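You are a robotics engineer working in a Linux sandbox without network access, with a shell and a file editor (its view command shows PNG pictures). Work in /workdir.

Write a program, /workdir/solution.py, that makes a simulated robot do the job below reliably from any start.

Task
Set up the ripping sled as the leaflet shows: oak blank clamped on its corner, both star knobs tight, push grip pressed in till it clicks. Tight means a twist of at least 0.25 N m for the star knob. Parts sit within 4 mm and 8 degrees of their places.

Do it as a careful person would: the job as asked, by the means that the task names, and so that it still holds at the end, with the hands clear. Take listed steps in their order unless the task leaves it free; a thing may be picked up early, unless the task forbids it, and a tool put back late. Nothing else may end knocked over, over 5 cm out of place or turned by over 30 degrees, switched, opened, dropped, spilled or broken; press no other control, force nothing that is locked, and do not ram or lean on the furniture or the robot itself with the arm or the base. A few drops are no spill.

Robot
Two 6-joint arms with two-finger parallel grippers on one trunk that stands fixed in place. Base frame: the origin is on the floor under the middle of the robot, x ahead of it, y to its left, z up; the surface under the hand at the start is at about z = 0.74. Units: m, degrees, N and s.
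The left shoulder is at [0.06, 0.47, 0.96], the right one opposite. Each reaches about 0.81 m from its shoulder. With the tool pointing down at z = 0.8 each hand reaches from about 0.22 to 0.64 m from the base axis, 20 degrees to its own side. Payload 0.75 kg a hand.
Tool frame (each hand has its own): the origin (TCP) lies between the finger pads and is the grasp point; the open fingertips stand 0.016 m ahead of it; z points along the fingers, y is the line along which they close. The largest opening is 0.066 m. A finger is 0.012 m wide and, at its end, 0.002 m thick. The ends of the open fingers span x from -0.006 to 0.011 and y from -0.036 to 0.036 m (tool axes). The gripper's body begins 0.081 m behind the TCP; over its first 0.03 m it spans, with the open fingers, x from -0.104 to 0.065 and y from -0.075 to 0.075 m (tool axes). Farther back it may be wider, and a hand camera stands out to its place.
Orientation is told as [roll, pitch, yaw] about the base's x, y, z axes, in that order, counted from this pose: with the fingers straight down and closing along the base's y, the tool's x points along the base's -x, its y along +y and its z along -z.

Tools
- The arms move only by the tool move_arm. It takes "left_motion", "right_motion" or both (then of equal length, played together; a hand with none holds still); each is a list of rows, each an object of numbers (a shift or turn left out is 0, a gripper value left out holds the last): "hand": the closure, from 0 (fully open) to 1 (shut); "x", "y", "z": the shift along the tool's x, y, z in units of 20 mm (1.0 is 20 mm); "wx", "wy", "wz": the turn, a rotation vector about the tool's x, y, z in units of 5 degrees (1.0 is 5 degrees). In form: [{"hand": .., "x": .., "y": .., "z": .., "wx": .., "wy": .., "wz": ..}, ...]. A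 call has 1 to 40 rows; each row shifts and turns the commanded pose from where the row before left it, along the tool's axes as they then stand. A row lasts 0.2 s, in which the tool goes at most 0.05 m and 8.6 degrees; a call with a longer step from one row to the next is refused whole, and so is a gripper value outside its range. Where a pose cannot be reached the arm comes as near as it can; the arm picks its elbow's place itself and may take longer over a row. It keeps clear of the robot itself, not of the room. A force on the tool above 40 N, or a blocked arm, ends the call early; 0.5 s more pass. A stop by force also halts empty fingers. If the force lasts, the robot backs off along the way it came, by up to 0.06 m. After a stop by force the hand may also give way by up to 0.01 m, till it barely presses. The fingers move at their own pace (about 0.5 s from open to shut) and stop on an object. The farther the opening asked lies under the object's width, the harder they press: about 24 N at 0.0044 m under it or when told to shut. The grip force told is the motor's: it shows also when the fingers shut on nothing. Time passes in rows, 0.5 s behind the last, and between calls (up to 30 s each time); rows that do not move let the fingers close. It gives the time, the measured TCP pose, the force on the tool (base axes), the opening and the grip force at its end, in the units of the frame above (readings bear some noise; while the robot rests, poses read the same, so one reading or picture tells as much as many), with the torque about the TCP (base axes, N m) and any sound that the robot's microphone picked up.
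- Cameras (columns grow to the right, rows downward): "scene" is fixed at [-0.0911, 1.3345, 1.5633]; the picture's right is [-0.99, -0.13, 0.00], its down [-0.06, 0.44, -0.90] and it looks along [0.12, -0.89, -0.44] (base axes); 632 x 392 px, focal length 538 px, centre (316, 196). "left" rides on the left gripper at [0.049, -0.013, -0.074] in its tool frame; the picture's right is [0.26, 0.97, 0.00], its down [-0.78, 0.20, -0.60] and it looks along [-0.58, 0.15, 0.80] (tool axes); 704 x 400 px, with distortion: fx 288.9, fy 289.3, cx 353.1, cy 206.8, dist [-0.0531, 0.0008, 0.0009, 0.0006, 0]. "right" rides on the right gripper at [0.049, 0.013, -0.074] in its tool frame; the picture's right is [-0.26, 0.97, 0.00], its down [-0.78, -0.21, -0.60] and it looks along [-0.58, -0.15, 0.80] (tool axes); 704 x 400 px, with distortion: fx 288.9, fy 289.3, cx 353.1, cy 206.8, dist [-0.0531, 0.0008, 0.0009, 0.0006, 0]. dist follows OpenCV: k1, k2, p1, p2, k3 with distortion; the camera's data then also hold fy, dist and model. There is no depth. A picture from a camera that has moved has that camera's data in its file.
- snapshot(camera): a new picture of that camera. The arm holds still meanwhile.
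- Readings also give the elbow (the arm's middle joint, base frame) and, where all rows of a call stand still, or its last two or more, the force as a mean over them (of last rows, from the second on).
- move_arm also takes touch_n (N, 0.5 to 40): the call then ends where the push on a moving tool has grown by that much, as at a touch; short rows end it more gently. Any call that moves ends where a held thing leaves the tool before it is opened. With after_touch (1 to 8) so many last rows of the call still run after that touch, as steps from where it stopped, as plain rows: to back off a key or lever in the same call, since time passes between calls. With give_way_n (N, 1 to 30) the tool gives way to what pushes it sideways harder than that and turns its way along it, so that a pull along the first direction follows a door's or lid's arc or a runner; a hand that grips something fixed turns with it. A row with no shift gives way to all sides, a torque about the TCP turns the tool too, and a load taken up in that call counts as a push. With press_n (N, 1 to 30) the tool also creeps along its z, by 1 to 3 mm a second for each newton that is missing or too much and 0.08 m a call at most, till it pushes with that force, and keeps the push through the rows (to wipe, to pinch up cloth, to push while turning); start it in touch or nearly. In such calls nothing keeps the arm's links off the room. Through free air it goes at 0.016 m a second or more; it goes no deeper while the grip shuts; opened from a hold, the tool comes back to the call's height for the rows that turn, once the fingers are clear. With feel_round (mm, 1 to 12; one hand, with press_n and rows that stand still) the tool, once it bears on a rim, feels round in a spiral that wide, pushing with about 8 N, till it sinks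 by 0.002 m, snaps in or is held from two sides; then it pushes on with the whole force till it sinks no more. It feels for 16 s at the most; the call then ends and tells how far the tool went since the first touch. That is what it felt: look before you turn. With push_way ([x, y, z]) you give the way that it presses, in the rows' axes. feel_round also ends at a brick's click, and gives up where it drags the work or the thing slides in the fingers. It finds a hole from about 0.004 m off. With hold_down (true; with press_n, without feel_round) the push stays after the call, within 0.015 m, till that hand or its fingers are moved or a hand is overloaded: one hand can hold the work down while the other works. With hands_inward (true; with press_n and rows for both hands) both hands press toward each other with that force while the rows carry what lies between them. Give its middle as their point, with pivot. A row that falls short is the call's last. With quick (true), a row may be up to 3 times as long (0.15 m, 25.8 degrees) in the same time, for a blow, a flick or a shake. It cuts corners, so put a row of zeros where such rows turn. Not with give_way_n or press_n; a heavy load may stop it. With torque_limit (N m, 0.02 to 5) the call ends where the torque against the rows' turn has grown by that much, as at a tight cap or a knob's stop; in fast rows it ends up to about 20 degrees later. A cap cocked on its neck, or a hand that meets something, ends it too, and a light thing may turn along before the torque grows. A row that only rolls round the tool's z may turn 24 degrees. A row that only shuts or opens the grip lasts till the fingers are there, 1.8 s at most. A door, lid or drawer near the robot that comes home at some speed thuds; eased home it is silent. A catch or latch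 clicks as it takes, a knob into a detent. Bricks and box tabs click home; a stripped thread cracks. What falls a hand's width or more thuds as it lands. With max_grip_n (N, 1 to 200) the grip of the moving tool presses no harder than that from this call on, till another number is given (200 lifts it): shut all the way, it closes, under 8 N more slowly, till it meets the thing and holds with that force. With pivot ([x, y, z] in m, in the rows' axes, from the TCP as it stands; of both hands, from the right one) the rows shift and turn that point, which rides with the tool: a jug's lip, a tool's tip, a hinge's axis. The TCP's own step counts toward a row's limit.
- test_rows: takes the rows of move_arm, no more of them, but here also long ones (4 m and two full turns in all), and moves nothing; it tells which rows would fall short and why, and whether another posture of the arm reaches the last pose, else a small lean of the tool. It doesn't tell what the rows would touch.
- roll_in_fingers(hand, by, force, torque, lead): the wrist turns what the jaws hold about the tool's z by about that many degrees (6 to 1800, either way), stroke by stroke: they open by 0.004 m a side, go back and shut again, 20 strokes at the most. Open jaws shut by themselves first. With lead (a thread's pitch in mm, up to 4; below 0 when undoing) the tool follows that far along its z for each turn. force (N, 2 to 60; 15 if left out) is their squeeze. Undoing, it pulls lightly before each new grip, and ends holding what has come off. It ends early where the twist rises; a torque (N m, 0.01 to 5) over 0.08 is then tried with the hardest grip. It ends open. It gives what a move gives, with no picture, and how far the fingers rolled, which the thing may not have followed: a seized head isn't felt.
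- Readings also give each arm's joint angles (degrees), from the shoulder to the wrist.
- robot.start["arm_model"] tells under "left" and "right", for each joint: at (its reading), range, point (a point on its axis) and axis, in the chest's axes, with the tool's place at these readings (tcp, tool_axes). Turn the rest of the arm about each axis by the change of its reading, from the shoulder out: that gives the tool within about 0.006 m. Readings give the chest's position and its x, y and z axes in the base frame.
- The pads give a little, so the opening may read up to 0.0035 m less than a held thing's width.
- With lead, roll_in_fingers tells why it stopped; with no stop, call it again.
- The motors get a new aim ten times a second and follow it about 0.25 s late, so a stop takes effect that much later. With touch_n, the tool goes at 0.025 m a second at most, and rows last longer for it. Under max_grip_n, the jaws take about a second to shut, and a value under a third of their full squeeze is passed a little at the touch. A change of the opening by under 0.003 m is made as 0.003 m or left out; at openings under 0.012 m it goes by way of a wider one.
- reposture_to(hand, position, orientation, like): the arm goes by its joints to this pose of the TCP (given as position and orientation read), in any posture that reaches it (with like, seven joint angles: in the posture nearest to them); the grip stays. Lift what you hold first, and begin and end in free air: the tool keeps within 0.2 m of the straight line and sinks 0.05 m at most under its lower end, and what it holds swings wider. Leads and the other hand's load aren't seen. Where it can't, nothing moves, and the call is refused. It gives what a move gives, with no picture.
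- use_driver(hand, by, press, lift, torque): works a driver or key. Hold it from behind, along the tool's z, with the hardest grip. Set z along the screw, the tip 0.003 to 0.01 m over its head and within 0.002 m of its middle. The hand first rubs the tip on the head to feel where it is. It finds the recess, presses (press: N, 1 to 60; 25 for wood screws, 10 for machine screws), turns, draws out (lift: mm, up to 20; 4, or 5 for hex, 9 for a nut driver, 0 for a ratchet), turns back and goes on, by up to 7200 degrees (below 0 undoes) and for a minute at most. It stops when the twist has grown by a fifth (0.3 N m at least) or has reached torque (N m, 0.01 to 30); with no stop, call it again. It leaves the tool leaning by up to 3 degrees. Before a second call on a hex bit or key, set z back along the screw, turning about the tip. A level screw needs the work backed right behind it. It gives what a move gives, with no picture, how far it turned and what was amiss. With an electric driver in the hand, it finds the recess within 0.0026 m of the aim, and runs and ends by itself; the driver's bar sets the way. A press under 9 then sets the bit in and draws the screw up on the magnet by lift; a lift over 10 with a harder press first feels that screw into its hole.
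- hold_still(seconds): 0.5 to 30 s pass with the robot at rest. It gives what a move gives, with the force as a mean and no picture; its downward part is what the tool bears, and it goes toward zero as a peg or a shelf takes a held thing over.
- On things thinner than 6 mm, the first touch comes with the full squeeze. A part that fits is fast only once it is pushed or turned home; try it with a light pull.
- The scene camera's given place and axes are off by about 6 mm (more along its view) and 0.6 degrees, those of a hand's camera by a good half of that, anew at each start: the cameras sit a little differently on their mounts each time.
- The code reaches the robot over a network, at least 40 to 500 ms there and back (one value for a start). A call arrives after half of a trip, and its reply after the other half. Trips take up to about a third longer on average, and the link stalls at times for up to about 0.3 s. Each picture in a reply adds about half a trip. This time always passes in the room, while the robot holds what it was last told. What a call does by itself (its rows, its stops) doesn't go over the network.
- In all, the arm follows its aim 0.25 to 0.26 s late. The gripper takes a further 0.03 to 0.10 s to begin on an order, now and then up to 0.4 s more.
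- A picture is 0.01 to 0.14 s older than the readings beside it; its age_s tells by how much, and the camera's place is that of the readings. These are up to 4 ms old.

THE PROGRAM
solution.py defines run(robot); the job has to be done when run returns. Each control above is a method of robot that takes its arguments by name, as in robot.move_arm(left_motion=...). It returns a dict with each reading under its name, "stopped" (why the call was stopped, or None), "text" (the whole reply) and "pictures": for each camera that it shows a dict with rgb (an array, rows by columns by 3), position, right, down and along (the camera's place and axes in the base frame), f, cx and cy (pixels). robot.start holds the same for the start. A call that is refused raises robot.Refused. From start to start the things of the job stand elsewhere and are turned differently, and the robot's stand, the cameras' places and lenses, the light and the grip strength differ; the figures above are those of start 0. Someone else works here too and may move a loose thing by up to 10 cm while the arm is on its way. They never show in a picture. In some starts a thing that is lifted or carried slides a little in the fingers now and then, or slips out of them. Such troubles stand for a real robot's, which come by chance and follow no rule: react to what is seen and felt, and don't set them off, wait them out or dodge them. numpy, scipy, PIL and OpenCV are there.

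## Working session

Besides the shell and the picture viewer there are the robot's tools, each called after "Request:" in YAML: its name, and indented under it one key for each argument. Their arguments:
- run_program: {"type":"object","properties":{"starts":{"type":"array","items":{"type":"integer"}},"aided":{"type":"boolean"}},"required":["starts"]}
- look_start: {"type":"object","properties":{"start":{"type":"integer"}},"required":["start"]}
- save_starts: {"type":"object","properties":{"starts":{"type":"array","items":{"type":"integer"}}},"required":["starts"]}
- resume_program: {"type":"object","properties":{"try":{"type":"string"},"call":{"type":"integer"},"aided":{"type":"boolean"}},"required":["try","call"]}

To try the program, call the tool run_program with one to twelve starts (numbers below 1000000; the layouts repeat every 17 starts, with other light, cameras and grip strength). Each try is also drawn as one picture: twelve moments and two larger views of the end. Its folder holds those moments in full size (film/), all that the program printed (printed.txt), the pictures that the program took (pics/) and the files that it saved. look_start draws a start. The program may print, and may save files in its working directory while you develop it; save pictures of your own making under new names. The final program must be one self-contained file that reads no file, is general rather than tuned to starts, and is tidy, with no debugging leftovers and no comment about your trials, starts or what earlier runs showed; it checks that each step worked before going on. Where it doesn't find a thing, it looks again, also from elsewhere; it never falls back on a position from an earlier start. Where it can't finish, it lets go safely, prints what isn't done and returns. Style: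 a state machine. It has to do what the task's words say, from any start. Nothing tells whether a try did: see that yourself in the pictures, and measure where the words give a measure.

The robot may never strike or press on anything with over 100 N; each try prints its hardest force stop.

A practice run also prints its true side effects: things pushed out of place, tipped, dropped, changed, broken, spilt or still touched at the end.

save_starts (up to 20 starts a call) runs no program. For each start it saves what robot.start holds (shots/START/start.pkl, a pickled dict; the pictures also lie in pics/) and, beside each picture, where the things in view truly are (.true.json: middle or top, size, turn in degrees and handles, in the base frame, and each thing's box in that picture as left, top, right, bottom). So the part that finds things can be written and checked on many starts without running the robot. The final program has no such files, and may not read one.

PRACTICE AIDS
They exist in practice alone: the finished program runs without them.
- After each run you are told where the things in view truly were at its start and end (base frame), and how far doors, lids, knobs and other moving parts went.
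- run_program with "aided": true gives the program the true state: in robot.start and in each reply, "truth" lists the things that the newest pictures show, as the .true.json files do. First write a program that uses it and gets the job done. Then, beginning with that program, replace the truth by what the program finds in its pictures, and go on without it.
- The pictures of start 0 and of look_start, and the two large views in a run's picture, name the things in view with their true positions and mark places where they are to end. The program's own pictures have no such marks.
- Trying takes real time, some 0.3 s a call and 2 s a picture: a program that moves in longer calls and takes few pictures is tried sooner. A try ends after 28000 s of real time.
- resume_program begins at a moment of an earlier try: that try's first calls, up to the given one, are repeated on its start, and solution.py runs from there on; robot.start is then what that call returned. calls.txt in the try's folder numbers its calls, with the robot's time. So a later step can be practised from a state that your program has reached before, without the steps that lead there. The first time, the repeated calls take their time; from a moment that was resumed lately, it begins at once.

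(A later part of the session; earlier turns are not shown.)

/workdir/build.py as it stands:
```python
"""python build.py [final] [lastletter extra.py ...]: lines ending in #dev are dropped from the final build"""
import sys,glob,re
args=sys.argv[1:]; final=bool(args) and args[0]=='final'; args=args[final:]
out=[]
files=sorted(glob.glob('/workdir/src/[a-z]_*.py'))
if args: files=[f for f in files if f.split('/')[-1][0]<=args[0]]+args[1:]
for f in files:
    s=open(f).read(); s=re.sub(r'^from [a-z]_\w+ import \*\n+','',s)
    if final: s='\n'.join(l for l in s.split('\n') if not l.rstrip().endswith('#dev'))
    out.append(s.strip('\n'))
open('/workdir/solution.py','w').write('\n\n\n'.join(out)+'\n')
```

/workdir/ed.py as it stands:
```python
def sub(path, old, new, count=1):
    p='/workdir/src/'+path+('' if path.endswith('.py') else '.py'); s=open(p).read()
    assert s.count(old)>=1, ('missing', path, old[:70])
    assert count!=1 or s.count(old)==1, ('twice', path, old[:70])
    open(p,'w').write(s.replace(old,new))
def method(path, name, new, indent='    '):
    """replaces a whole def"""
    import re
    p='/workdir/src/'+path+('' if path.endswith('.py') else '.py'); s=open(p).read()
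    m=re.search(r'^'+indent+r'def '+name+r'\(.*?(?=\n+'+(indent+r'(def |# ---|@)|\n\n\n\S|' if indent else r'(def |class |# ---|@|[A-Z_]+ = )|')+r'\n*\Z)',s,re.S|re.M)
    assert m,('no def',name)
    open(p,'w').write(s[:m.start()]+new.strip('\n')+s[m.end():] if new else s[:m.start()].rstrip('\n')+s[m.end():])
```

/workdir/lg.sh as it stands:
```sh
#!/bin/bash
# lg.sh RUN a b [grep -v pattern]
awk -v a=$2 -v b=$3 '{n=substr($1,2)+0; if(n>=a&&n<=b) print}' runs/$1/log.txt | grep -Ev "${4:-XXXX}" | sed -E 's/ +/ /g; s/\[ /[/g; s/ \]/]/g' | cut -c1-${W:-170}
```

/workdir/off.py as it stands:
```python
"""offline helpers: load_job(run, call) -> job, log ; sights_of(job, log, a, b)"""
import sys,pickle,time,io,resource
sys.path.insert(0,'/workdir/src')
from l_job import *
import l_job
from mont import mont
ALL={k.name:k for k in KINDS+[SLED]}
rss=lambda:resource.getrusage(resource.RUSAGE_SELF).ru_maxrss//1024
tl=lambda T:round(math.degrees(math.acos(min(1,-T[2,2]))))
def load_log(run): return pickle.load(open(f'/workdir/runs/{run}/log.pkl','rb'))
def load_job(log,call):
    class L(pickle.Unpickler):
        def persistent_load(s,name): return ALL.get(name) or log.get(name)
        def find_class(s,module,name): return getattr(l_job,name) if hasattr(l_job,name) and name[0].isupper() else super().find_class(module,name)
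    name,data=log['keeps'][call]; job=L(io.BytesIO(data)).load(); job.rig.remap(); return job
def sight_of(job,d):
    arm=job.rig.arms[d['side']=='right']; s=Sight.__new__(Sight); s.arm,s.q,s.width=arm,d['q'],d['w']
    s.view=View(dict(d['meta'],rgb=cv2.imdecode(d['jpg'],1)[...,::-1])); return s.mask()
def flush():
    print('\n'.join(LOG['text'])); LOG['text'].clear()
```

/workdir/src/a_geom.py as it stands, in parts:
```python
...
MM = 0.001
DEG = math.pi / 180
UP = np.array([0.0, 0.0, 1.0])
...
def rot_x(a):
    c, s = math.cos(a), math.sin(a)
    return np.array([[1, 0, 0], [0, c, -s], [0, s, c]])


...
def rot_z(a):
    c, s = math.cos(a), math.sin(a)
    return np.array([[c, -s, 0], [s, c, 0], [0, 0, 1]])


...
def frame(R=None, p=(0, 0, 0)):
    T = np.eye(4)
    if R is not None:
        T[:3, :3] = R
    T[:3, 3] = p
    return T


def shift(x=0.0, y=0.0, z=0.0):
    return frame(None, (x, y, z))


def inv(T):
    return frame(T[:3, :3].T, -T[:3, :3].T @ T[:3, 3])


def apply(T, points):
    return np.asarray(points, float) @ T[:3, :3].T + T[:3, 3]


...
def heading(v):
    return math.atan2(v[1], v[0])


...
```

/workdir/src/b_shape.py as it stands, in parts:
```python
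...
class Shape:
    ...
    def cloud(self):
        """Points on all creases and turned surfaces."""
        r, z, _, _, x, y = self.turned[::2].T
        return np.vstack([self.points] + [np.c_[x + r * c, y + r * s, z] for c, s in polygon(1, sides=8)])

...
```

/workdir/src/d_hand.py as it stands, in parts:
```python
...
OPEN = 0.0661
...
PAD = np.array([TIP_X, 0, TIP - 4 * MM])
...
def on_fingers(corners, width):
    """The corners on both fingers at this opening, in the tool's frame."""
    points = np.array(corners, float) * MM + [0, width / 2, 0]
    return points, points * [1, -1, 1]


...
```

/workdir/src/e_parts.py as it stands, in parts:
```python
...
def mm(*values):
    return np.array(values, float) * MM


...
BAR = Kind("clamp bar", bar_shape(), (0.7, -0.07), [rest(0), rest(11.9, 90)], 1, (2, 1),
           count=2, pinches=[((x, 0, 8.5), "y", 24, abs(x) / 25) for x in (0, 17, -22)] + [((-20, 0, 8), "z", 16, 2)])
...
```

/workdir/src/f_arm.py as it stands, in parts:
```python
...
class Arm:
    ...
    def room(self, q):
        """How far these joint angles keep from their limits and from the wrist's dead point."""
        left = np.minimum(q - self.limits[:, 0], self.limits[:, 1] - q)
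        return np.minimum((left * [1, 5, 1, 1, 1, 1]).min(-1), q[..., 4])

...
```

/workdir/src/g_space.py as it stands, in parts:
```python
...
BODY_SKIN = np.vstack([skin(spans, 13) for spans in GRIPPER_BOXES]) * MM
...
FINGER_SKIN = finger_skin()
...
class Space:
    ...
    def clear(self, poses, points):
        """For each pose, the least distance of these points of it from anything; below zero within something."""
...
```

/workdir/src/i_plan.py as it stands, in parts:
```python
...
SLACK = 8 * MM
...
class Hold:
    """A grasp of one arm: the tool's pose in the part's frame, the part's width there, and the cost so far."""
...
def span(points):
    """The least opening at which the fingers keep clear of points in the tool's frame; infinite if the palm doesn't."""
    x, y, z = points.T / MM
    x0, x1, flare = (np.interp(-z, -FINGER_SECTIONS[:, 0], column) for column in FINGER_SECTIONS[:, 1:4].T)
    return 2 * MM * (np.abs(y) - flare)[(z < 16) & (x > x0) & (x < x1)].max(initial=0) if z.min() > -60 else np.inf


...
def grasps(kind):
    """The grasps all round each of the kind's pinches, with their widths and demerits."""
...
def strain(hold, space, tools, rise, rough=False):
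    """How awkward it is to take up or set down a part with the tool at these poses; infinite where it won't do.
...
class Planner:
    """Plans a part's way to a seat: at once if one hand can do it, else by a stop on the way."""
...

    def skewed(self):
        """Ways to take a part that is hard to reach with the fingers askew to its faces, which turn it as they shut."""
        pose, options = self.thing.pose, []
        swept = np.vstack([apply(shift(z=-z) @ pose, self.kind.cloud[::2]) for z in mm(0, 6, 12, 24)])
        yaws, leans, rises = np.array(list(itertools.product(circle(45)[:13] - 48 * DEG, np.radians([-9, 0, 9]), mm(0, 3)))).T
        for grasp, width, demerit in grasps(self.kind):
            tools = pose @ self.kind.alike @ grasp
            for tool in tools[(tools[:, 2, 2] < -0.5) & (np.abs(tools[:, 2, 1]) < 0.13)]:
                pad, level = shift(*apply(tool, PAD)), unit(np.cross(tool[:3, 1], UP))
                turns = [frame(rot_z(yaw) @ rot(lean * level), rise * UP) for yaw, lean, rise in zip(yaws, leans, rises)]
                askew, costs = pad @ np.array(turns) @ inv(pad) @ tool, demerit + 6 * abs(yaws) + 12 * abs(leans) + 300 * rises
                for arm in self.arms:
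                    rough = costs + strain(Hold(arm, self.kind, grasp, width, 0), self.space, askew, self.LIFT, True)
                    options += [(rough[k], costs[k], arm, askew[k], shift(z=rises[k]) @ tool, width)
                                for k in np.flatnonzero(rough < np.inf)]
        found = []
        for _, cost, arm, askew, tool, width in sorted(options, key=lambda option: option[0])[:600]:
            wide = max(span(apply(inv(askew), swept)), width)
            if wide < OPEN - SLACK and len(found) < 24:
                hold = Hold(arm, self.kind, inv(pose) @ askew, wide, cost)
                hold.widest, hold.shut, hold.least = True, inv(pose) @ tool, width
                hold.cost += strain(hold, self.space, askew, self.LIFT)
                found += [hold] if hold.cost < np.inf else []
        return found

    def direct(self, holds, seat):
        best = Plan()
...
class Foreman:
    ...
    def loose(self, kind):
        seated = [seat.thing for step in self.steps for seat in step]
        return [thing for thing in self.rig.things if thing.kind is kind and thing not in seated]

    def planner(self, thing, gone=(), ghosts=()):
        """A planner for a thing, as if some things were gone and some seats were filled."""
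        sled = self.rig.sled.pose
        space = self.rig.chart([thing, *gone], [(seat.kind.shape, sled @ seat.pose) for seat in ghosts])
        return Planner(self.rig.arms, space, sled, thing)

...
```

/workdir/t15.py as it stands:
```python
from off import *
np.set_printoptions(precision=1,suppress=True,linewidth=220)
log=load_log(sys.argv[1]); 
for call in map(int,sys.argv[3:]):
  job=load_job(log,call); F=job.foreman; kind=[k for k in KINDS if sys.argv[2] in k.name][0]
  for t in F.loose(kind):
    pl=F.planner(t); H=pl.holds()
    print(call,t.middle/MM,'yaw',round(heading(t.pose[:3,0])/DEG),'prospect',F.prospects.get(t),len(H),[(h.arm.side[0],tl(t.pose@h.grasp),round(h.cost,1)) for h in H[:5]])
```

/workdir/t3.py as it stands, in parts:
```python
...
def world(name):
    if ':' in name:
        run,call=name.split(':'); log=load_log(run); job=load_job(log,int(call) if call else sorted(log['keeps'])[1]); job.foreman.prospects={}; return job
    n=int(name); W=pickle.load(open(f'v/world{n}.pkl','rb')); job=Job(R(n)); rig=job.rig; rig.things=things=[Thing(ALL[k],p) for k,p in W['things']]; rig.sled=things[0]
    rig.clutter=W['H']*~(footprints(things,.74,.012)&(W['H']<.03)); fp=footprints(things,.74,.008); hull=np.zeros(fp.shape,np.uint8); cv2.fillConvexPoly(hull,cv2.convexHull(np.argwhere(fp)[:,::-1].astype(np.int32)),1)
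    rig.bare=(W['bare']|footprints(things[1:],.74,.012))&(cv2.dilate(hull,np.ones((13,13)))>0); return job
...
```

```bash
cd /workdir; cat > e1.py <<'EOF'
from ed import *
sub('f_arm','''        left = np.minimum(q - self.limits[:, 0], self.limits[:, 1] - q)
        return np.minimum((left * [1, 5, 1, 1, 1, 1]).min(-1), q[..., 4])''','''        left = np.minimum(q - self.limits[:, 0], self.limits[:, 1] - q + np.radians([0, 1.3, 0, 0, 0, 0]))
        return np.minimum((left * [1, 7, 1, 1, 1, 1]).min(-1), q[..., 4])''')
method('i_plan','skewed','''    def skewed(self):
        """Ways to take a part that is hard to reach: short of its middle, or askew so that the fingers turn it as they shut."""
        pose, options = self.thing.pose, []
        swept = np.vstack([apply(shift(z=-z) @ pose, self.kind.cloud[::2]) for z in mm(0, 6, 12, 24)])
        yaws, leans, backs = np.array(list(itertools.product(np.radians(range(-48, 49, 8)), np.radians([-9, 0, 9]), mm(0, 4, 8, 12)))).T
        turns = np.array([frame(rot_z(yaw) @ rot_x(lean)) for yaw, lean in zip(yaws, leans)])
        for grasp, width, demerit in grasps(self.kind):
            tools, costs = pose @ self.kind.alike @ grasp, demerit + 6 * abs(yaws) + 12 * abs(leans) + 400 * backs
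            for tool in tools[(tools[:, 2, 2] < -0.5) & (np.abs(tools[:, 2, 1]) < 0.13)]:
                pad = frame(rot_z(heading(tool[:3, 1]) - 90 * DEG), apply(tool, PAD))
                shut = np.repeat(tool[None], len(backs), 0)
                shut[:, :3, 3] -= backs[:, None] * tool[:3, 2] * [1, 1, 0] - np.minimum(backs, 2 * MM)[:, None] * UP
                askew = pad @ turns @ inv(pad) @ shut
                for arm in self.arms:
                    rough = costs + strain(Hold(arm, self.kind, grasp, width, 0), self.space, askew, self.LIFT, True)
                    options += [(rough[k], costs[k], arm, askew[k], shut[k], width) for k in np.flatnonzero(rough < np.inf)]
        found = []
        for _, cost, arm, askew, shut, width in sorted(options, key=lambda option: option[0])[:1500]:
            wide = max(span(apply(inv(askew), swept)), width) if len(found) < 24 else np.inf
            if wide < OPEN - SLACK and span(apply(shift(z=2 * MM) @ inv(shut) @ pose, self.kind.cloud)) > 0.8 * width:
                hold = Hold(arm, self.kind, inv(pose) @ askew, wide, cost)
                hold.widest, hold.shut, hold.least = True, inv(pose) @ shut, width
                hold.cost += strain(hold, self.space, askew, self.LIFT)
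                found += [hold] if hold.cost < np.inf else []
        return found
''')
EOF
./py e1.py; export OMP_NUM_THREADS=1 OPENBLAS_NUM_THREADS=1; time ./py t15.py 021_start110 bar 60 450;  (./py t3.py 021_start106:77 {0..5}/1 {0..5}/2 > v/p1.txt 2>&1 &  ./py t3.py {6..11}/1 {6..11}/2 > v/p2.txt 2>&1; wait); cat v/p1.txt v/p2.txt
```

```text
60 [547.1 274.1 749. ] yaw -93 prospect 0.6371423954182921 131 [('l', 0, np.float64(0.6)), ('l', 0, np.float64(0.6)), ('l', 6, np.float64(0.7)), ('l', 6, np.float64(0.7)), ('l', 6, np.float64(0.7))]
60 [652.2 129.7 748.4] yaw -124 prospect inf 5 [('l', 42, np.float64(12.6)), ('l', 42, np.float64(12.8)), ('l', 42, np.float64(13.0)), ('l', 42, np.float64(14.3)), ('l', 42, np.float64(14.4))]
450 [652.2 129.7 748.4] yaw -124 prospect inf 0 []
021_start106:77 24s  bl:L0>0(1) bl:L30>30(4) st:L0>0(0) st:L43~42(6) st:R0>0(0) gr:R35>48(4) po:R18>18(1) po:L54>54(11) bl:L0>45(2) ba:L12>12(2) ba:L0~0(6) ba:R18>18(2) wa:R11>12(1) wa:R41>42(6) kn:R18>18(1)[r30x120(5)] NOPLAN-knob[676.  19.]y63
0/1 18s  <ba> <ba>
1/1 25s  !kn:R42~42(7) <ba> NOPLAN- bar[646.  27.]y-38 <kn>
2/1 13s  <ba> ba:L42~42(13) <kn>
3/1 17s  gr:R33~11(11) <ba> ba:L42~42(13) <kn>
4/1 27s  po:L54>54(11) <ba> <kn> NOPLAN-knob[625.  20.]y8
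5/1 17s  <gr> <ba>
0/2 17s  <po> <kn>
1/2 29s  <kn> <gr> ba:L36~36(14)
2/2 14s  <po> <kn>
3/2 17s  <bl> gr:R33~11(11) ba:L36~36(13) <kn>
4/2 29s  po:L54>54(11) <kn> <kn> NOPLAN-knob[609.  33.]y-18
5/2 15s  <po> <kn>
6/1 18s  <st> <ba> ba:L48~48(24)
7/1 18s  <gr> <ba>
8/1 34s  <ba> <po> NOPLAN- bar[705. 105.]y-129 none
9/1 15s  <gr> gr:R34~17(10) <ba>
10/1 18s  <gr> <ba>
11/1 18s  <po> <ba> ba:L42~42(16)
6/2 16s  <po> ba:L30~30(12) <kn>
7/2 15s  <gr> <kn>
8/2 29s  !ba:L42~42(19) <st> <po> none
9/2 15s  <gr> <kn>
10/2 18s  <po> <kn>
11/2 17s  <gr> <po> ba:L36~36(14)
real	0m2.576s
user	0m2.371s
sys	0m0.204s
```

```bash
cd /workdir; cat > t16.py <<'EOF'
from t3 import *
import i_plan,inspect,textwrap,collections
job=world('021_start110:450'); rig=job.rig; F=job.foreman; t=F.loose(BAR)[0]
src=textwrap.dedent(inspect.getsource(Planner.skewed)).split('    found = []')[0]+'    return options,swept'
ns=dict(vars(i_plan)); exec(src,ns); pl=F.planner(t); options,swept=ns['skewed'](pl); print(len(options)); C=collections.Counter(); pose=t.pose
for k,(r,cost,arm,askew,shut,width) in enumerate(sorted(options,key=lambda o:o[0])):
    wide=max(span(apply(inv(askew),swept)),width); s2=span(apply(shift(z=2*MM)@inv(shut)@pose,t.kind.cloud))
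    if wide>=OPEN-SLACK: C['wide']+=1; continue
    if s2<=.8*width: C['short']+=1; continue
    h=Hold(arm,t.kind,inv(pose)@askew,wide,cost); h.widest=True
    a,b=strain(h,pl.space,askew,.045,True),strain(h,pl.space,askew,.045)
    C['table' if a==np.inf else 'space' if b==np.inf else 'ok']+=1
    if a<np.inf and C['space']%5==1 or b<np.inf: print(k,round(r,1),tl(askew),round(wide/MM),apply(h.grasp,PAD)/MM,b,'fing %.1f body %.1f'%(pl.space.clear(askew,np.vstack(on_fingers(FINGER_SKIN,wide+SLACK)))/MM,pl.space.clear(askew,BODY_SKIN)/MM))
print(C)
EOF
./py t16.py | tail -30
```

```text
482
6 7.7 42 57 [17.  -0.   8.5] inf fing 1.5 body -68.3
20 8.8 42 57 [17.   0.   7.4] inf fing 1.5 body -60.3
46 9.8 42 57 [18.8 -2.   9.4] inf fing 3.7 body -58.3
114 10.8 54 57 [19.2 -2.4  9.4] inf fing 3.7 body -79.5
265 12.4 54 58 [21.3 -4.8  9.4] inf fing 3.7 body -79.5
Counter({'wide': 330, 'table': 131, 'space': 21})
```

```bash
cd /workdir; cat > e1.py <<'EOF'
from ed import *
sub('i_plan','''        yaws, leans, backs = np.array(list(itertools.product(np.radians(range(-48, 49, 8)), np.radians([-9, 0, 9]), mm(0, 4, 8, 12)))).T
''','''        yaws, leans, backs, rises = np.array(list(itertools.product(
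            np.radians(range(-48, 49, 8)), np.radians([-9, 0, 9]), mm(0, 5, 10, 14), mm(0, 3.5)))).T
''')
sub('i_plan','12 * abs(leans) + 400 * backs','12 * abs(leans) + 400 * (backs + rises)')
sub('i_plan','np.minimum(backs, 2 * MM)[:, None] * UP','rises[:, None] * UP')
sub('i_plan','[:1500]','[:3000]')
EOF
./py e1.py; export OMP_NUM_THREADS=1 OPENBLAS_NUM_THREADS=1; time ./py t15.py 021_start110 bar 60 450; ./py t3.py 021_start106:77 1/1 8/1; python build.py; python lint.py
```

```text
60 [547.1 274.1 749. ] yaw -93 prospect 0.6371423954182921 131 [('l', 0, np.float64(0.6)), ('l', 0, np.float64(0.6)), ('l', 6, np.float64(0.7)), ('l', 6, np.float64(0.7)), ('l', 6, np.float64(0.7))]
60 [652.2 129.7 748.4] yaw -124 prospect inf 24 [('l', 42, np.float64(11.5)), ('l', 37, np.float64(12.4)), ('l', 42, np.float64(12.6)), ('l', 31, np.float64(12.9)), ('l', 42, np.float64(12.9))]
450 [652.2 129.7 748.4] yaw -124 prospect inf 24 [('l', 37, np.float64(13.2)), ('l', 37, np.float64(13.2)), ('l', 32, np.float64(13.3)), ('l', 32, np.float64(13.4)), ('l', 37, np.float64(13.6))]
021_start106:77 24s  bl:L0>0(1) bl:L30>30(4) st:L0>0(0) st:L43~42(6) st:R0>0(0) gr:R35>48(4) po:R18>18(1) po:L54>54(11) bl:L0>45(2) ba:L12>12(2) ba:L0~0(6) ba:R18>18(2) wa:R11>12(1) wa:R41>42(6) kn:R18>18(1)[r30x120(5)] NOPLAN-knob[676.  19.]y63
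1/1 20s  !kn:R42~42(7) <ba> NOPLAN- bar[646.  27.]y-38 <kn>
8/1 24s  <po> <ba> ba:L36>36(11) none
unused ['os', 'wrap', 'persistent_id', 'persistent_load', 'rays', 'rebuild']
unknown attrs ['BINS', 'CELL', 'FAR', 'LAYER', 'LIFT', 'MOST_STATES', 'MOST_TROUBLES', 'SCATTER', 'X']
long lines [629]
real	0m2.494s
user	0m2.309s
sys	0m0.184s
```

Request:
run_program:
  starts: [127,131,132,133,134,135]

```text
start 127: the program ran to its end; ended at 2404 s after 1307 calls; force stops 0; side effects: none; picture: runs/022_start127/film.png
truly, at the start (base frame, m): vee block middle [0.434, 0.411, 0.755], turned 19.0 degrees; end stop middle [0.367, 0.327, 0.766], turned 134.0 degrees; heel post middle [0.601, -0.192, 0.777], turned 114.0 degrees; clamp bar middle [0.649, 0.124, 0.748], turned 146.0 degrees; washer middle [0.322, -0.26, 0.753], turned -90.0 degrees; vee block middle [0.311, 0.269, 0.755], turned 109.0 degrees; end stop middle [0.57, 0.364, 0.766], turned 124.0 degrees; heel post middle [0.658, -0.217, 0.777], turned 37.0 degrees; clamp bar middle [0.545, 0.269, 0.748], turned 176.0 degrees; washer middle [0.381, -0.261, 0.753], turned -94.0 degrees; short oak blank middle [0.327, 0.04, 0.755], turned -98.0 degrees; star knob middle [0.376, -0.179, 0.751], turned 146.0 degrees; star knob middle [0.327, -0.315, 0.751], turned -1.0 degrees; push grip middle [0.496, -0.306, 0.759], turned -80.0 degrees; ripping sled middle [0.492, 0.025, 0.79], turned -90.0 degrees; rubber ring middle [0.538, 0.432, 0.744], turned -90.0 degrees
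truly, at the end (base frame, m): end stop middle [0.451, 0.157, 0.773], turned 91.0 degrees; heel post middle [0.53, -0.041, 0.785], turned 54.0 degrees; clamp bar middle [0.493, -0.042, 0.818], turned -88.0 degrees; vee block middle [0.452, 0.098, 0.768], turned 91.0 degrees; end stop middle [0.456, -0.101, 0.773], turned 91.0 degrees; heel post middle [0.528, 0.1, 0.785], turned 174.0 degrees; clamp bar middle [0.49, 0.098, 0.818], turned -87.0 degrees; washer middle [0.494, 0.098, 0.827], turned 145.0 degrees; short oak blank middle [0.454, 0.028, 0.79], turned 91.0 degrees; star knob middle [0.496, -0.041, 0.84], turned 72.0 degrees; star knob middle [0.494, 0.099, 0.84], turned -138.0 degrees; push grip middle [0.523, 0.029, 0.787], turned -168.0 degrees; rubber ring middle [0.538, 0.432, 0.744], turned -90.0 degrees; rubber ring middle [0.538, 0.5, 0.744], turned -90.0 degrees; rubber ring middle [0.538, 0.568, 0.744], turned -90.0 degrees; rubber ring middle [0.602, 0.432, 0.744], turned -90.0 degrees
The sled is set up.
[102] TROUBLE the vee block isn't in its seat
[494] TROUBLE the clamp bar isn't where it was
[517]    SLID clamp bar 0.79 113 [11.6 -0.1  7.2 -1.1 -4.4  0.9] [0.54, 0.79, 0.72, 0.73]
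[602]    NOT IN [ 1.1  0.9 11.1] [ 0.2  0.8 -0.5]
[864]    TWIST 0.52 after 9.09 in all 2209.15
[915] TROUBLE a star knob isn't to be found
[933] TROUBLE the star knob isn't where it was
[982] TROUBLE the star knob isn't where it was
[1228]    TWIST 0.08 after 50.46 in all 1911.17
[1282]    TWIST 0.44 after 47.41 in all 2261.77
[1303]    TWIST 0.50 after 12.87 in all 2222.02
[1307] END cpu 239 t 2404

start 131: the program ran to its end; ended at 1634 s after 1018 calls; force stops 0; side effects: none; picture: runs/022_start131/film.png
truly, at the start (base frame, m): vee block middle [0.307, 0.307, 0.755], turned 157.0 degrees; end stop middle [0.347, 0.059, 0.766], turned -4.0 degrees; heel post middle [0.392, -0.247, 0.777], turned 31.0 degrees; clamp bar middle [0.574, 0.101, 0.748], turned 157.0 degrees; washer middle [0.267, -0.214, 0.753], turned -91.0 degrees; vee block middle [0.323, 0.477, 0.755], turned -152.0 degrees; end stop middle [0.376, 0.289, 0.766], turned -164.0 degrees; heel post middle [0.574, -0.028, 0.777], turned 115.0 degrees; clamp bar middle [0.556, 0.372, 0.748], turned -55.0 degrees; washer middle [0.331, -0.208, 0.753], turned -86.0 degrees; short oak blank middle [0.291, 0.107, 0.755], turned -88.0 degrees; star knob middle [0.279, -0.085, 0.751], turned -94.0 degrees; star knob middle [0.311, -0.147, 0.751], turned -70.0 degrees; push grip middle [0.621, -0.215, 0.755], turned -47.0 degrees; ripping sled middle [0.442, 0.075, 0.79], turned -90.0 degrees; rubber ring middle [0.488, 0.482, 0.744], turned -90.0 degrees
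truly, at the end (base frame, m): vee block middle [0.402, 0.148, 0.768], turned 90.0 degrees; end stop middle [0.403, -0.05, 0.773], turned 90.0 degrees; heel post middle [0.479, 0.009, 0.785], turned -42.0 degrees; clamp bar middle [0.441, 0.009, 0.818], turned -90.0 degrees; vee block middle [0.403, 0.009, 0.768], turned 90.0 degrees; end stop middle [0.402, 0.207, 0.773], turned -90.0 degrees; heel post middle [0.477, 0.149, 0.785], turned 55.0 degrees; clamp bar middle [0.44, 0.149, 0.818], turned -90.0 degrees; short oak blank middle [0.403, 0.078, 0.79], turned -90.0 degrees; star knob middle [0.444, 0.149, 0.84], turned 171.0 degrees; star knob middle [0.445, 0.009, 0.84], turned 153.0 degrees; rubber ring middle [0.488, 0.482, 0.744], turned -90.0 degrees; rubber ring middle [0.488, 0.55, 0.744], turned -90.0 degrees; rubber ring middle [0.488, 0.618, 0.744], turned -90.0 degrees; rubber ring middle [0.552, 0.618, 0.744], turned -90.0 degrees
The sled is set up.
[418] TROUBLE the clamp bar isn't where it was
[441]    SLID clamp bar 0.82 204 [ 5.6  0.3  5.7  2.1 -0.   0.7] [0.61, 0.69, 0.82, 0.69]
[514] TROUBLE the fingers missed the washer
[544]    NOT IN [0.4 0.4 9.8] [ 0.7 -0.4 -0. ]
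[726]    TWIST 0.53 after 27.90 in all 2232.30
[960]    TWIST 0.08 after 50.02 in all 2142.97
[999]    TWIST 0.57 after 28.42 in all 2353.28
[1014]    TWIST 0.57 after 8.20 in all 2240.51
[1018] END cpu 96 t 1634

start 132: the program ran to its end; ended at 1998 s after 1171 calls; force stops 0; side effects: none; picture: runs/022_start132/film.png
truly, at the start (base frame, m): vee block middle [0.365, 0.221, 0.755], turned 60.0 degrees; end stop middle [0.618, 0.229, 0.766], turned -177.0 degrees; heel post middle [0.677, -0.384, 0.777], turned 162.0 degrees; clamp bar middle [0.509, 0.225, 0.748], turned 10.0 degrees; vee block middle [0.443, 0.153, 0.755], turned 101.0 degrees; end stop middle [0.347, 0.152, 0.766], turned 114.0 degrees; heel post middle [0.526, -0.292, 0.777], turned 163.0 degrees; clamp bar middle [0.638, -0.083, 0.748], turned 16.0 degrees; washer middle [0.378, -0.36, 0.753], turned -90.0 degrees; short oak blank middle [0.346, -0.169, 0.755], turned -102.0 degrees; star knob middle [0.336, -0.415, 0.751], turned 113.0 degrees; star knob middle [0.652, -0.314, 0.751], turned 56.0 degrees; push grip middle [0.651, -0.238, 0.755], turned -139.0 degrees; ripping sled middle [0.492, -0.075, 0.79], turned -90.0 degrees; rubber ring middle [0.602, 0.332, 0.744], turned -90.0 degrees
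truly, at the end (base frame, m): vee block middle [0.45, -0.159, 0.768], turned -86.0 degrees; end stop middle [0.437, 0.041, 0.773], turned 94.0 degrees; heel post middle [0.517, -0.014, 0.785], turned -118.0 degrees; clamp bar middle [0.48, -0.016, 0.818], turned -86.0 degrees; washer middle [0.483, -0.016, 0.827], turned 125.0 degrees; vee block middle [0.441, -0.019, 0.768], turned 94.0 degrees; end stop middle [0.454, -0.217, 0.773], turned 94.0 degrees; heel post middle [0.526, -0.154, 0.785], turned -132.0 degrees; clamp bar middle [0.488, -0.157, 0.818], turned -86.0 degrees; washer middle [0.492, -0.156, 0.827], turned 116.0 degrees; short oak blank middle [0.446, -0.087, 0.79], turned -86.0 degrees; star knob middle [0.492, -0.156, 0.84], turned 27.0 degrees; push grip middle [0.515, -0.084, 0.787], turned 177.0 degrees
The sled is set up.
[72]    SLID clamp bar 0.81 163 [ 6.7 -0.1  6.4  0.   3.2  1.4] [0.59, 0.8, 0.81, 0.8]
[149] TROUBLE the fingers missed the vee block
[154] TROUBLE the vee block isn't where it was
[301] TROUBLE the fingers missed the push grip
[405]    NOT IN [-1.1  0.4 10.4] [-0.6  0.4  0.1]
[427]    NOT IN [0.4 1.  9.7] [-0.8  0.7 -0.3]
[450]    SLID heel post 0.63 193 [16.  -0.9  8.7  0.6  5.9  0.4] [0.14, 0.63, 0.6, 0.4]
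[450]    NOT IN [16.3  7.1  6.5] [-1.5  5.1  0.3]
[487] TROUBLE the heel post isn't where it was
[669]    SLID clamp bar 0.78 238 [-0.6  0.3  2.1  0.1  1.7 -0.4] [0.62, 0.62, 0.65, 0.78]
[892]    TWIST 0.51 after 8.60 in all 2208.25
[1151]    TWIST 0.53 after 18.31 in all 2306.82
[1167]    TWIST 0.54 after 12.20 in all 2220.45
[1171] END cpu 106 t 1998

start 133: the program ran to its end; ended at 2046 s after 1126 calls; force stops 0; side effects: none; picture: runs/022_start133/film.png
truly, at the start (base frame, m): vee block middle [0.328, 0.41, 0.755], turned 152.0 degrees; end stop middle [0.393, 0.001, 0.766], turned 3.0 degrees; heel post middle [0.285, 0.012, 0.777], turned -85.0 degrees; clamp bar middle [0.628, 0.088, 0.748], turned 2.0 degrees; washer middle [0.322, -0.26, 0.753], turned -90.0 degrees; vee block middle [0.487, 0.302, 0.755], turned 115.0 degrees; end stop middle [0.406, 0.301, 0.766], turned -177.0 degrees; heel post middle [0.448, -0.186, 0.777], turned -110.0 degrees; clamp bar middle [0.716, 0.315, 0.748], turned 141.0 degrees; washer middle [0.366, -0.262, 0.753], turned -89.0 degrees; short oak blank middle [0.341, -0.026, 0.755], turned -94.0 degrees; star knob middle [0.559, -0.186, 0.751], turned -74.0 degrees; star knob middle [0.665, -0.277, 0.751], turned 133.0 degrees; push grip middle [0.619, -0.162, 0.755], turned 157.0 degrees; ripping sled middle [0.492, 0.025, 0.79], turned -90.0 degrees; rubber ring middle [0.538, 0.432, 0.744], turned -90.0 degrees
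truly, at the end (base frame, m): vee block middle [0.464, -0.046, 0.768], turned 92.0 degrees; end stop middle [0.465, -0.104, 0.773], turned 92.0 degrees; heel post middle [0.534, 0.097, 0.785], turned 102.0 degrees; clamp bar middle [0.496, 0.095, 0.818], turned -88.0 degrees; washer middle [0.499, 0.096, 0.827], turned 143.0 degrees; vee block middle [0.459, 0.095, 0.768], turned -88.0 degrees; end stop middle [0.456, 0.154, 0.773], turned -88.0 degrees; short oak blank middle [0.461, 0.024, 0.79], turned -88.0 degrees; star knob middle [0.5, 0.096, 0.84], turned -2.0 degrees; push grip middle [0.531, 0.027, 0.787], turned -171.0 degrees; rubber ring middle [0.538, 0.432, 0.744], turned -90.0 degrees; rubber ring middle [0.538, 0.5, 0.744], turned -90.0 degrees; rubber ring middle [0.538, 0.568, 0.744], turned -90.0 degrees; rubber ring middle [0.602, 0.432, 0.744], turned -90.0 degrees; rubber ring middle [0.602, 0.5, 0.744], turned -90.0 degrees; rubber ring middle [0.602, 0.568, 0.744], turned -90.0 degrees
The sled is set up.
[70] TROUBLE stopped in row 7 (left hand): the held thing left the tool; the commanded pose is now the measured one
[123] TROUBLE the spot on the table isn't free
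[471]    NOT IN [-0.2  0.4 11.7] [  0.1 -10.1   0.9]
[857]    TWIST 0.52 after 18.67 in all 2212.61
[1097]    TWIST 0.55 after 20.30 in all 2242.58
[1122]    TWIST 0.51 after 25.53 in all 2238.14
[1126] END cpu 111 t 2046

start 134: the program ran to its end; ended at 4237 s after 2713 calls; force stops 0; side effects: none; picture: runs/022_start134/film.png
truly, at the start (base frame, m): vee block middle [0.563, 0.194, 0.755], turned -11.0 degrees; end stop middle [0.345, 0.157, 0.766], turned -142.0 degrees; heel post middle [0.643, -0.189, 0.777], turned -75.0 degrees; clamp bar middle [0.377, 0.302, 0.748], turned 11.0 degrees; washer middle [0.327, -0.309, 0.753], turned -100.0 degrees; vee block middle [0.402, 0.398, 0.755], turned 143.0 degrees; end stop middle [0.476, 0.192, 0.766], turned -163.0 degrees; heel post middle [0.625, -0.05, 0.777], turned -76.0 degrees; clamp bar middle [0.642, 0.066, 0.748], turned -135.0 degrees; washer middle [0.378, -0.31, 0.753], turned -90.0 degrees; short oak blank middle [0.334, -0.039, 0.755], turned 77.0 degrees; star knob middle [0.327, -0.232, 0.751], turned 15.0 degrees; star knob middle [0.518, -0.241, 0.751], turned 125.0 degrees; push grip middle [0.691, -0.336, 0.755], turned -13.0 degrees; ripping sled middle [0.492, -0.025, 0.79], turned -90.0 degrees
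truly, at the end (base frame, m): vee block middle [0.458, -0.095, 0.768], turned -90.0 degrees; end stop middle [0.458, -0.154, 0.773], turned -90.0 degrees; heel post middle [0.534, -0.095, 0.785], turned -90.0 degrees; clamp bar middle [0.498, 0.044, 0.818], turned -90.0 degrees; washer middle [0.353, 0.003, 0.741], turned 82.0 degrees; vee block middle [0.458, 0.045, 0.768], turned 90.0 degrees; end stop middle [0.459, 0.104, 0.773], turned 90.0 degrees; heel post middle [0.535, 0.044, 0.785], turned -121.0 degrees; clamp bar middle [0.496, -0.096, 0.818], turned -89.0 degrees; short oak blank middle [0.458, -0.024, 0.79], turned -90.0 degrees; star knob middle [0.327, -0.232, 0.751], turned 15.0 degrees; star knob middle [0.518, -0.241, 0.751], turned 125.0 degrees; push grip middle [0.528, -0.026, 0.787], turned 176.0 degrees; rubber ring middle [0.538, 0.45, 0.744], turned -90.0 degrees; rubber ring middle [0.538, 0.518, 0.744], turned -90.0 degrees; rubber ring middle [0.538, 0.382, 0.744], turned -90.0 degrees
Not done: washer, star knob, star knob (a washer isn't to be found)
[73] TROUBLE stopped in row 6 (left hand): the held thing left the tool; the commanded pose is now the measured one
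[112] TROUBLE the vee block isn't where it was
[341]    SLID vee block 0.65 151 [-1.9 -0.1  7.9 -0.1 -0.9 -0.3] [0.46, 0.65, 0.63, 0.65]
[1115] TROUBLE the vee block isn't where it was
[1157]    SLID vee block 0.87 69 [ 4.3 -0.3 -1.   1.5 11.   2. ] [0.66, 0.83, 0.87, 0.61]
[1542] TROUBLE stopped in row 11 (right hand): the held thing left the tool; the commanded pose is now the measured one
[1551] TROUBLE the washer isn't where it was
[2325] TROUBLE the washer isn't where it was
[2469] TROUBLE stopped in row 6 (left hand): the held thing left the tool; the commanded pose is now the measured one
[2482] TROUBLE the washer isn't where it was
[2495] TROUBLE the washer isn't where it was
[2545] TROUBLE a washer isn't to be found
[2595] TROUBLE a washer isn't to be found
[2613] TROUBLE the washer isn't where it was
[2662] TROUBLE a washer isn't to be found
[2712] TROUBLE a washer isn't to be found
[2713] END cpu 376 t 4237

start 135: the program ran to its end; ended at 2337 s after 1173 calls; force stops 0; side effects: none; picture: runs/022_start135/film.png
truly, at the start (base frame, m): vee block middle [0.637, 0.079, 0.755], turned -40.0 degrees; end stop middle [0.493, 0.224, 0.766], turned -128.0 degrees; heel post middle [0.436, -0.181, 0.777], turned 45.0 degrees; clamp bar middle [0.406, 0.46, 0.748], turned -128.0 degrees; washer middle [0.322, -0.26, 0.753], turned -90.0 degrees; vee block middle [0.331, 0.308, 0.755], turned 76.0 degrees; end stop middle [0.573, 0.261, 0.766], turned -158.0 degrees; heel post middle [0.654, -0.1, 0.777], turned -176.0 degrees; clamp bar middle [0.484, 0.316, 0.748], turned -26.0 degrees; washer middle [0.383, -0.258, 0.753], turned -92.0 degrees; short oak blank middle [0.328, 0.039, 0.755], turned -74.0 degrees; star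 knob middle [0.335, -0.154, 0.751], turned -50.0 degrees; star knob middle [0.599, -0.169, 0.751], turned 20.0 degrees; push grip middle [0.596, -0.296, 0.755], turned -45.0 degrees; ripping sled middle [0.492, 0.025, 0.79], turned -90.0 degrees
truly, at the end (base frame, m): vee block middle [0.461, -0.048, 0.768], turned 91.0 degrees; end stop middle [0.455, 0.152, 0.773], turned 92.0 degrees; heel post middle [0.532, 0.094, 0.785], turned -134.0 degrees; clamp bar middle [0.498, -0.047, 0.818], turned -86.0 degrees; vee block middle [0.457, 0.092, 0.768], turned 91.0 degrees; end stop middle [0.462, -0.106, 0.773], turned -89.0 degrees; heel post middle [0.536, -0.045, 0.785], turned 171.0 degrees; clamp bar middle [0.495, 0.092, 0.818], turned -88.0 degrees; washer middle [0.499, 0.093, 0.827], turned 164.0 degrees; short oak blank middle [0.459, 0.021, 0.79], turned -89.0 degrees; star knob middle [0.499, 0.093, 0.84], turned 175.0 degrees; star knob middle [0.502, -0.047, 0.84], turned 43.0 degrees; push grip middle [0.528, 0.024, 0.787], turned -154.0 degrees; rubber ring middle [0.538, 0.432, 0.744], turned -90.0 degrees; rubber ring middle [0.538, 0.5, 0.744], turned -90.0 degrees; rubber ring middle [0.538, 0.568, 0.744], turned -90.0 degrees
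The sled is set up.
[489] TROUBLE the clamp bar isn't where it was
[853]    TWIST 0.11 after 49.80 in all 2037.52
[887]    TWIST 0.55 after 11.10 in all 2233.64
[1122]    TWIST 0.19 after 48.98 in all 2238.24
[1150]    TWIST 0.55 after 33.67 in all 2275.00
[1168]    TWIST 0.57 after 14.56 in all 2248.20
[1173] END cpu 107 t 2336
```

View /workdir/runs/022_start132/film.png

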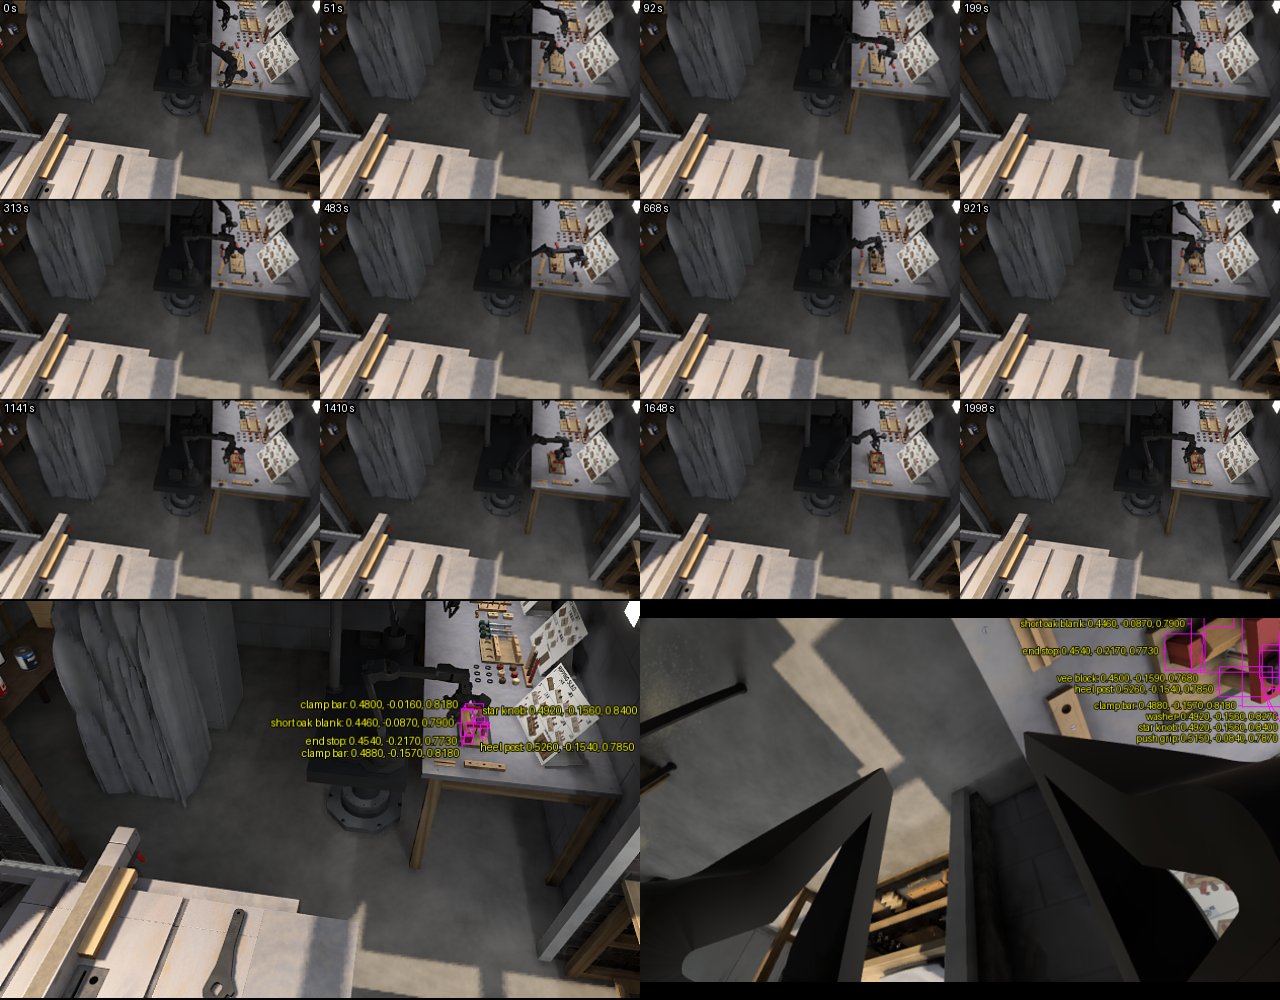

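```bash
cd /workdir
./lg.sh 022_start134 55 1200 | grep -E "PLAN|TROUBLE|found|rescue|NOT IN|DONE|HEARD|SLID" | cut -c1-130 | head -90
```

```text
[60] found rack 0.75 [519.4 -311.7 749.3] lying 0
[60] found washer rail 0.62 [346.1 -311.8 745.7] lying 0
[60] found blank 0.74 [330.3 -40.7 754.9] lying 0
[60] found clamp bar 0.81 [372.6 300. 748.6] lying 0
[60] found clamp bar 0.80 [639.3 64.2 747.7] lying 0
[60] found vee block 0.81 [559. 192.2 755.6] lying 0
[60] found vee block 0.80 [397. 396.9 755.7] lying 0
[60] found end stop 0.83 [472.1 189.9 766.4] lying 0
[60] found end stop 0.80 [340.6 155. 766.1] lying 0
[60] found heel post 0.76 [620.9 -51.9 778.5] lying 0
[60] found heel post 0.70 [638.7 -190.9 778.1] lying 0
[60] found push grip 0.67 [686.7 -338. 755.4] lying 0
[60] found star knob 0.71 [514.6 -243.1 751.9] lying 0
[60] found star knob 0.63 [322.8 -234. 752.2] lying 0
[60] found washer 0.80 [323.1 -310.5 754.3] lying 0
[60] found washer 0.77 [374.2 -311.8 754.2] lying 0
[60] PLAN vee block [559. 192.2 755.6] left tilt 0 > 0 pad [0. 0. 15.] cost 0.64 to [455.9 43.1 753.1]
[73] TROUBLE stopped in row 6 (left hand): the held thing left the tool; the commanded pose is now the measured one
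[82] found vee block 0.58 [841.4 474. 754.5] lying 0
[82] PLAN vee block [397. 396.9 755.7] left tilt 0 > 0 pad [0. 0. 15.] cost 0.64 to [455.9 43.1 753.1]
[112] DONE vee block
[112] TROUBLE the vee block isn't where it was
[141] found vee block 0.83 [504.2 196.4 759.1] lying 2
[141] PLAN vee block [504.2 196.4 759.1] left tilt 12 ~ 12 pad [0. 0. 17.] cost 75.07 to [360.1 -50. 758.1]
[161] PLAN vee block [376.2 -51. 758.1] right tilt 0 ~ 0 pad [0. 0. 17.] cost 74.65 to [360.1 -50. 758.1]
[187] PLAN vee block [374.8 -51.1 758.1] right tilt 0 ~ 0 pad [0. 0. 17.] cost 74.65 to [360.1 -50. 758.1]
[208] PLAN vee block [375. -48.2 758.1] right tilt 24 ~ 24 pad [0. 0. 17.] cost 76.12 to [360.1 -50. 758.1]
[230] PLAN vee block [375.2 -49.2 758.1] left tilt 24 ~ 24 pad [0. 0. 17.] cost 76.16 to [360.1 -50. 758.1]
[257] PLAN vee block [375.8 -52.1 758.1] right tilt 24 ~ 24 pad [0. 0. 17.] cost 76.16 to [360.1 -50. 758.1]
[284] PLAN vee block [374.5 -50. 758.1] right tilt 0 ~ 0 pad [0. 0. 17.] cost 76.65 to [360.1 -50. 758.1]
[304] PLAN vee block [376.9 -49.5 758.1] left tilt 24 ~ 24 pad [0. 0. 17.] cost 76.36 to [360.1 -50. 758.1]
[327] PLAN vee block [376. -51.3 758.1] right tilt 0 ~ 0 pad [0. 0. 17.] cost 76.65 to [360.1 -50. 758.1]
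[341] SLID vee block 0.65 151 [-1.9 -0.1 7.9 -0.1 -0.9 -0.3] [0.46, 0.65, 0.63, 0.65]
[341] PLAN vee block [374.4 -52.5 799.7] right tilt 1 ~ 1 pad [0.1 9. 16.2] cost 74.35 to [360.1 -50. 758.1]
[352] PLAN vee block [378.3 -49.5 758.1] right tilt 18 ~ 18 pad [0. 0. 17.] cost 77.28 to [360.1 -50. 758.1]
[377] PLAN vee block [375.5 -48.7 758.1] left tilt 24 ~ 24 pad [0. 0. 17.] cost 78.16 to [360.1 -50. 758.1]
[403] PLAN vee block [374.9 -49.1 758.1] right tilt 24 ~ 24 pad [0. 0. 17.] cost 78.17 to [360.1 -50. 758.1]
[422] PLAN vee block [373.7 -51. 808.] right tilt 26 ~ 26 pad [0. -6.4 13.4] cost 76.11 to [360.1 -50. 758.1]
[432] PLAN vee block [375.4 -49.1 758.1] left tilt 24 ~ 24 pad [0. 0. 17.] cost 78.36 to [360.1 -50. 758.1]
[452] PLAN vee block [375.4 -51. 758.1] right tilt 0 ~ 0 pad [0. 0. 17.] cost 78.65 to [360.1 -50. 758.1]
[473] PLAN vee block [375.7 -49. 758.1] right tilt 0 ~ 0 pad [0. 0. 17.] cost 78.65 to [360.1 -50. 758.1]
[493] PLAN vee block [375.5 -50.2 758.1] right tilt 24 ~ 24 pad [0. 0. 17.] cost 80.04 to [360.1 -50. 758.1]
[515] PLAN vee block [376.5 -48.9 758.1] left tilt 24 ~ 24 pad [0. 0. 17.] cost 80.16 to [360.1 -50. 758.1]
[535] PLAN vee block [375.7 -51.3 758.1] right tilt 24 ~ 24 pad [0. 0. 17.] cost 80.16 to [360.1 -50. 758.1]
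[561] PLAN vee block [375.1 -50.5 758.1] left tilt 24 ~ 24 pad [0. 0. 17.] cost 80.57 to [360.1 -50. 758.1]
[581] PLAN vee block [375.8 -50.2 758.1] right tilt 0 ~ 0 pad [0. 0. 17.] cost 80.65 to [360.1 -50. 758.1]
[602] PLAN vee block [376.1 -50.4 758.1] right tilt 0 ~ 0 pad [0. 0. 17.] cost 80.65 to [360.1 -50. 758.1]
[623] PLAN vee block [374.4 -48.3 758.1] right tilt 24 ~ 24 pad [0. 0. 17.] cost 82.09 to [360.1 -50. 758.1]
[653] PLAN vee block [374.1 -50.8 758.1] left tilt 24 ~ 24 pad [0. 0. 17.] cost 82.16 to [360.1 -50. 758.1]
[680] PLAN vee block [376.9 -52.5 758.1] right tilt 24 ~ 24 pad [0. 0. 17.] cost 82.16 to [360.1 -50. 758.1]
[705] PLAN vee block [375.9 -48.9 758.1] left tilt 24 ~ 24 pad [0. 0. 17.] cost 82.36 to [360.1 -50. 758.1]
[726] PLAN vee block [375.7 -50.2 758.1] right tilt 0 ~ 0 pad [0. 0. 17.] cost 82.65 to [360.1 -50. 758.1]
[747] PLAN vee block [376.3 -50. 758.1] right tilt 24 ~ 24 pad [0. 0. 17.] cost 84.09 to [360.1 -50. 758.1]
[772] PLAN vee block [375. -49.3 758.1] right tilt 0 ~ 0 pad [0. 0. 17.] cost 82.65 to [360.1 -50. 758.1]
[793] PLAN vee block [374.7 -49.3 758.1] left tilt 24 ~ 24 pad [0. 0. 17.] cost 84.16 to [360.1 -50. 758.1]
[815] PLAN vee block [375.7 -51.4 758.1] right tilt 24 ~ 24 pad [0. 0. 17.] cost 84.16 to [360.1 -50. 758.1]
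[839] PLAN vee block [374.5 -48.5 758.1] right tilt 0 ~ 0 pad [0. 0. 17.] cost 84.65 to [360.1 -50. 758.1]
[859] PLAN vee block [376.9 -48.3 758.1] left tilt 24 ~ 24 pad [0. 0. 17.] cost 84.36 to [360.1 -50. 758.1]
[882] PLAN vee block [375.1 -51. 758.1] right tilt 0 ~ 0 pad [0. 0. 17.] cost 84.65 to [360.1 -50. 758.1]
[902] PLAN vee block [376.4 -49.1 758.1] right tilt 24 ~ 24 pad [0. 0. 17.] cost 86.14 to [360.1 -50. 758.1]
[928] PLAN vee block [375.2 -51. 758.1] left tilt 24 ~ 24 pad [0. 0. 17.] cost 86.16 to [360.1 -50. 758.1]
[949] PLAN vee block [376. -51.5 758.1] right tilt 24 ~ 24 pad [0. 0. 17.] cost 86.16 to [360.1 -50. 758.1]
[974] PLAN vee block [375.3 -48.9 758.1] left tilt 24 ~ 24 pad [0. 0. 17.] cost 86.36 to [360.1 -50. 758.1]
[996] PLAN vee block [376.4 -51.5 758.1] right tilt 0 ~ 0 pad [0. 0. 17.] cost 86.65 to [360.1 -50. 758.1]
[1017] PLAN vee block [375.3 -48.9 758.1] right tilt 0 ~ 0 pad [0. 0. 17.] cost 86.65 to [360.1 -50. 758.1]
[1039] PLAN vee block [376.5 -48.5 758.1] left tilt 24 ~ 24 pad [0. 0. 17.] cost 88.16 to [360.1 -50. 758.1]
[1060] PLAN vee block [376.3 -52.4 758.1] right tilt 24 ~ 24 pad [0. 0. 17.] cost 87.99 to [360.1 -50. 758.1]
[1079] PLAN vee block [373.8 -53.4 810.] right tilt 25 ~ 26 pad [0.4 -4.8 15.3] cost 75.33 to [360.1 -50. 758.1]
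[1090] PLAN vee block [374.9 -49.7 758.1] right tilt 24 ~ 24 pad [0. 0. 17.] cost 88.16 to [360.1 -50. 758.1]
[1109] PLAN vee block [374.8 -49. 758.1] right tilt 0 ~ 0 pad [0. 0. 17.] cost 88.65 to [360.1 -50. 758.1]
[1115] TROUBLE the vee block isn't where it was
[1124] found vee block 0.68 [375.9 -53.1 758.9] lying 2
[1124] PLAN vee block [375.9 -53.1 758.9] right tilt 30 > 60 pad [0. 0. 17.] cost 25.23 to [456.1 -97. 753.1]
[1157] SLID vee block 0.87 69 [4.3 -0.3 -1. 1.5 11. 2.] [0.66, 0.83, 0.87, 0.61]
[1163] DONE vee block
[1163] PLAN end stop [472.1 189.9 766.4] left tilt 0 > 0 pad [0. 0. 26.] cost 0.00 to [455.3 102.5 747.2]
```

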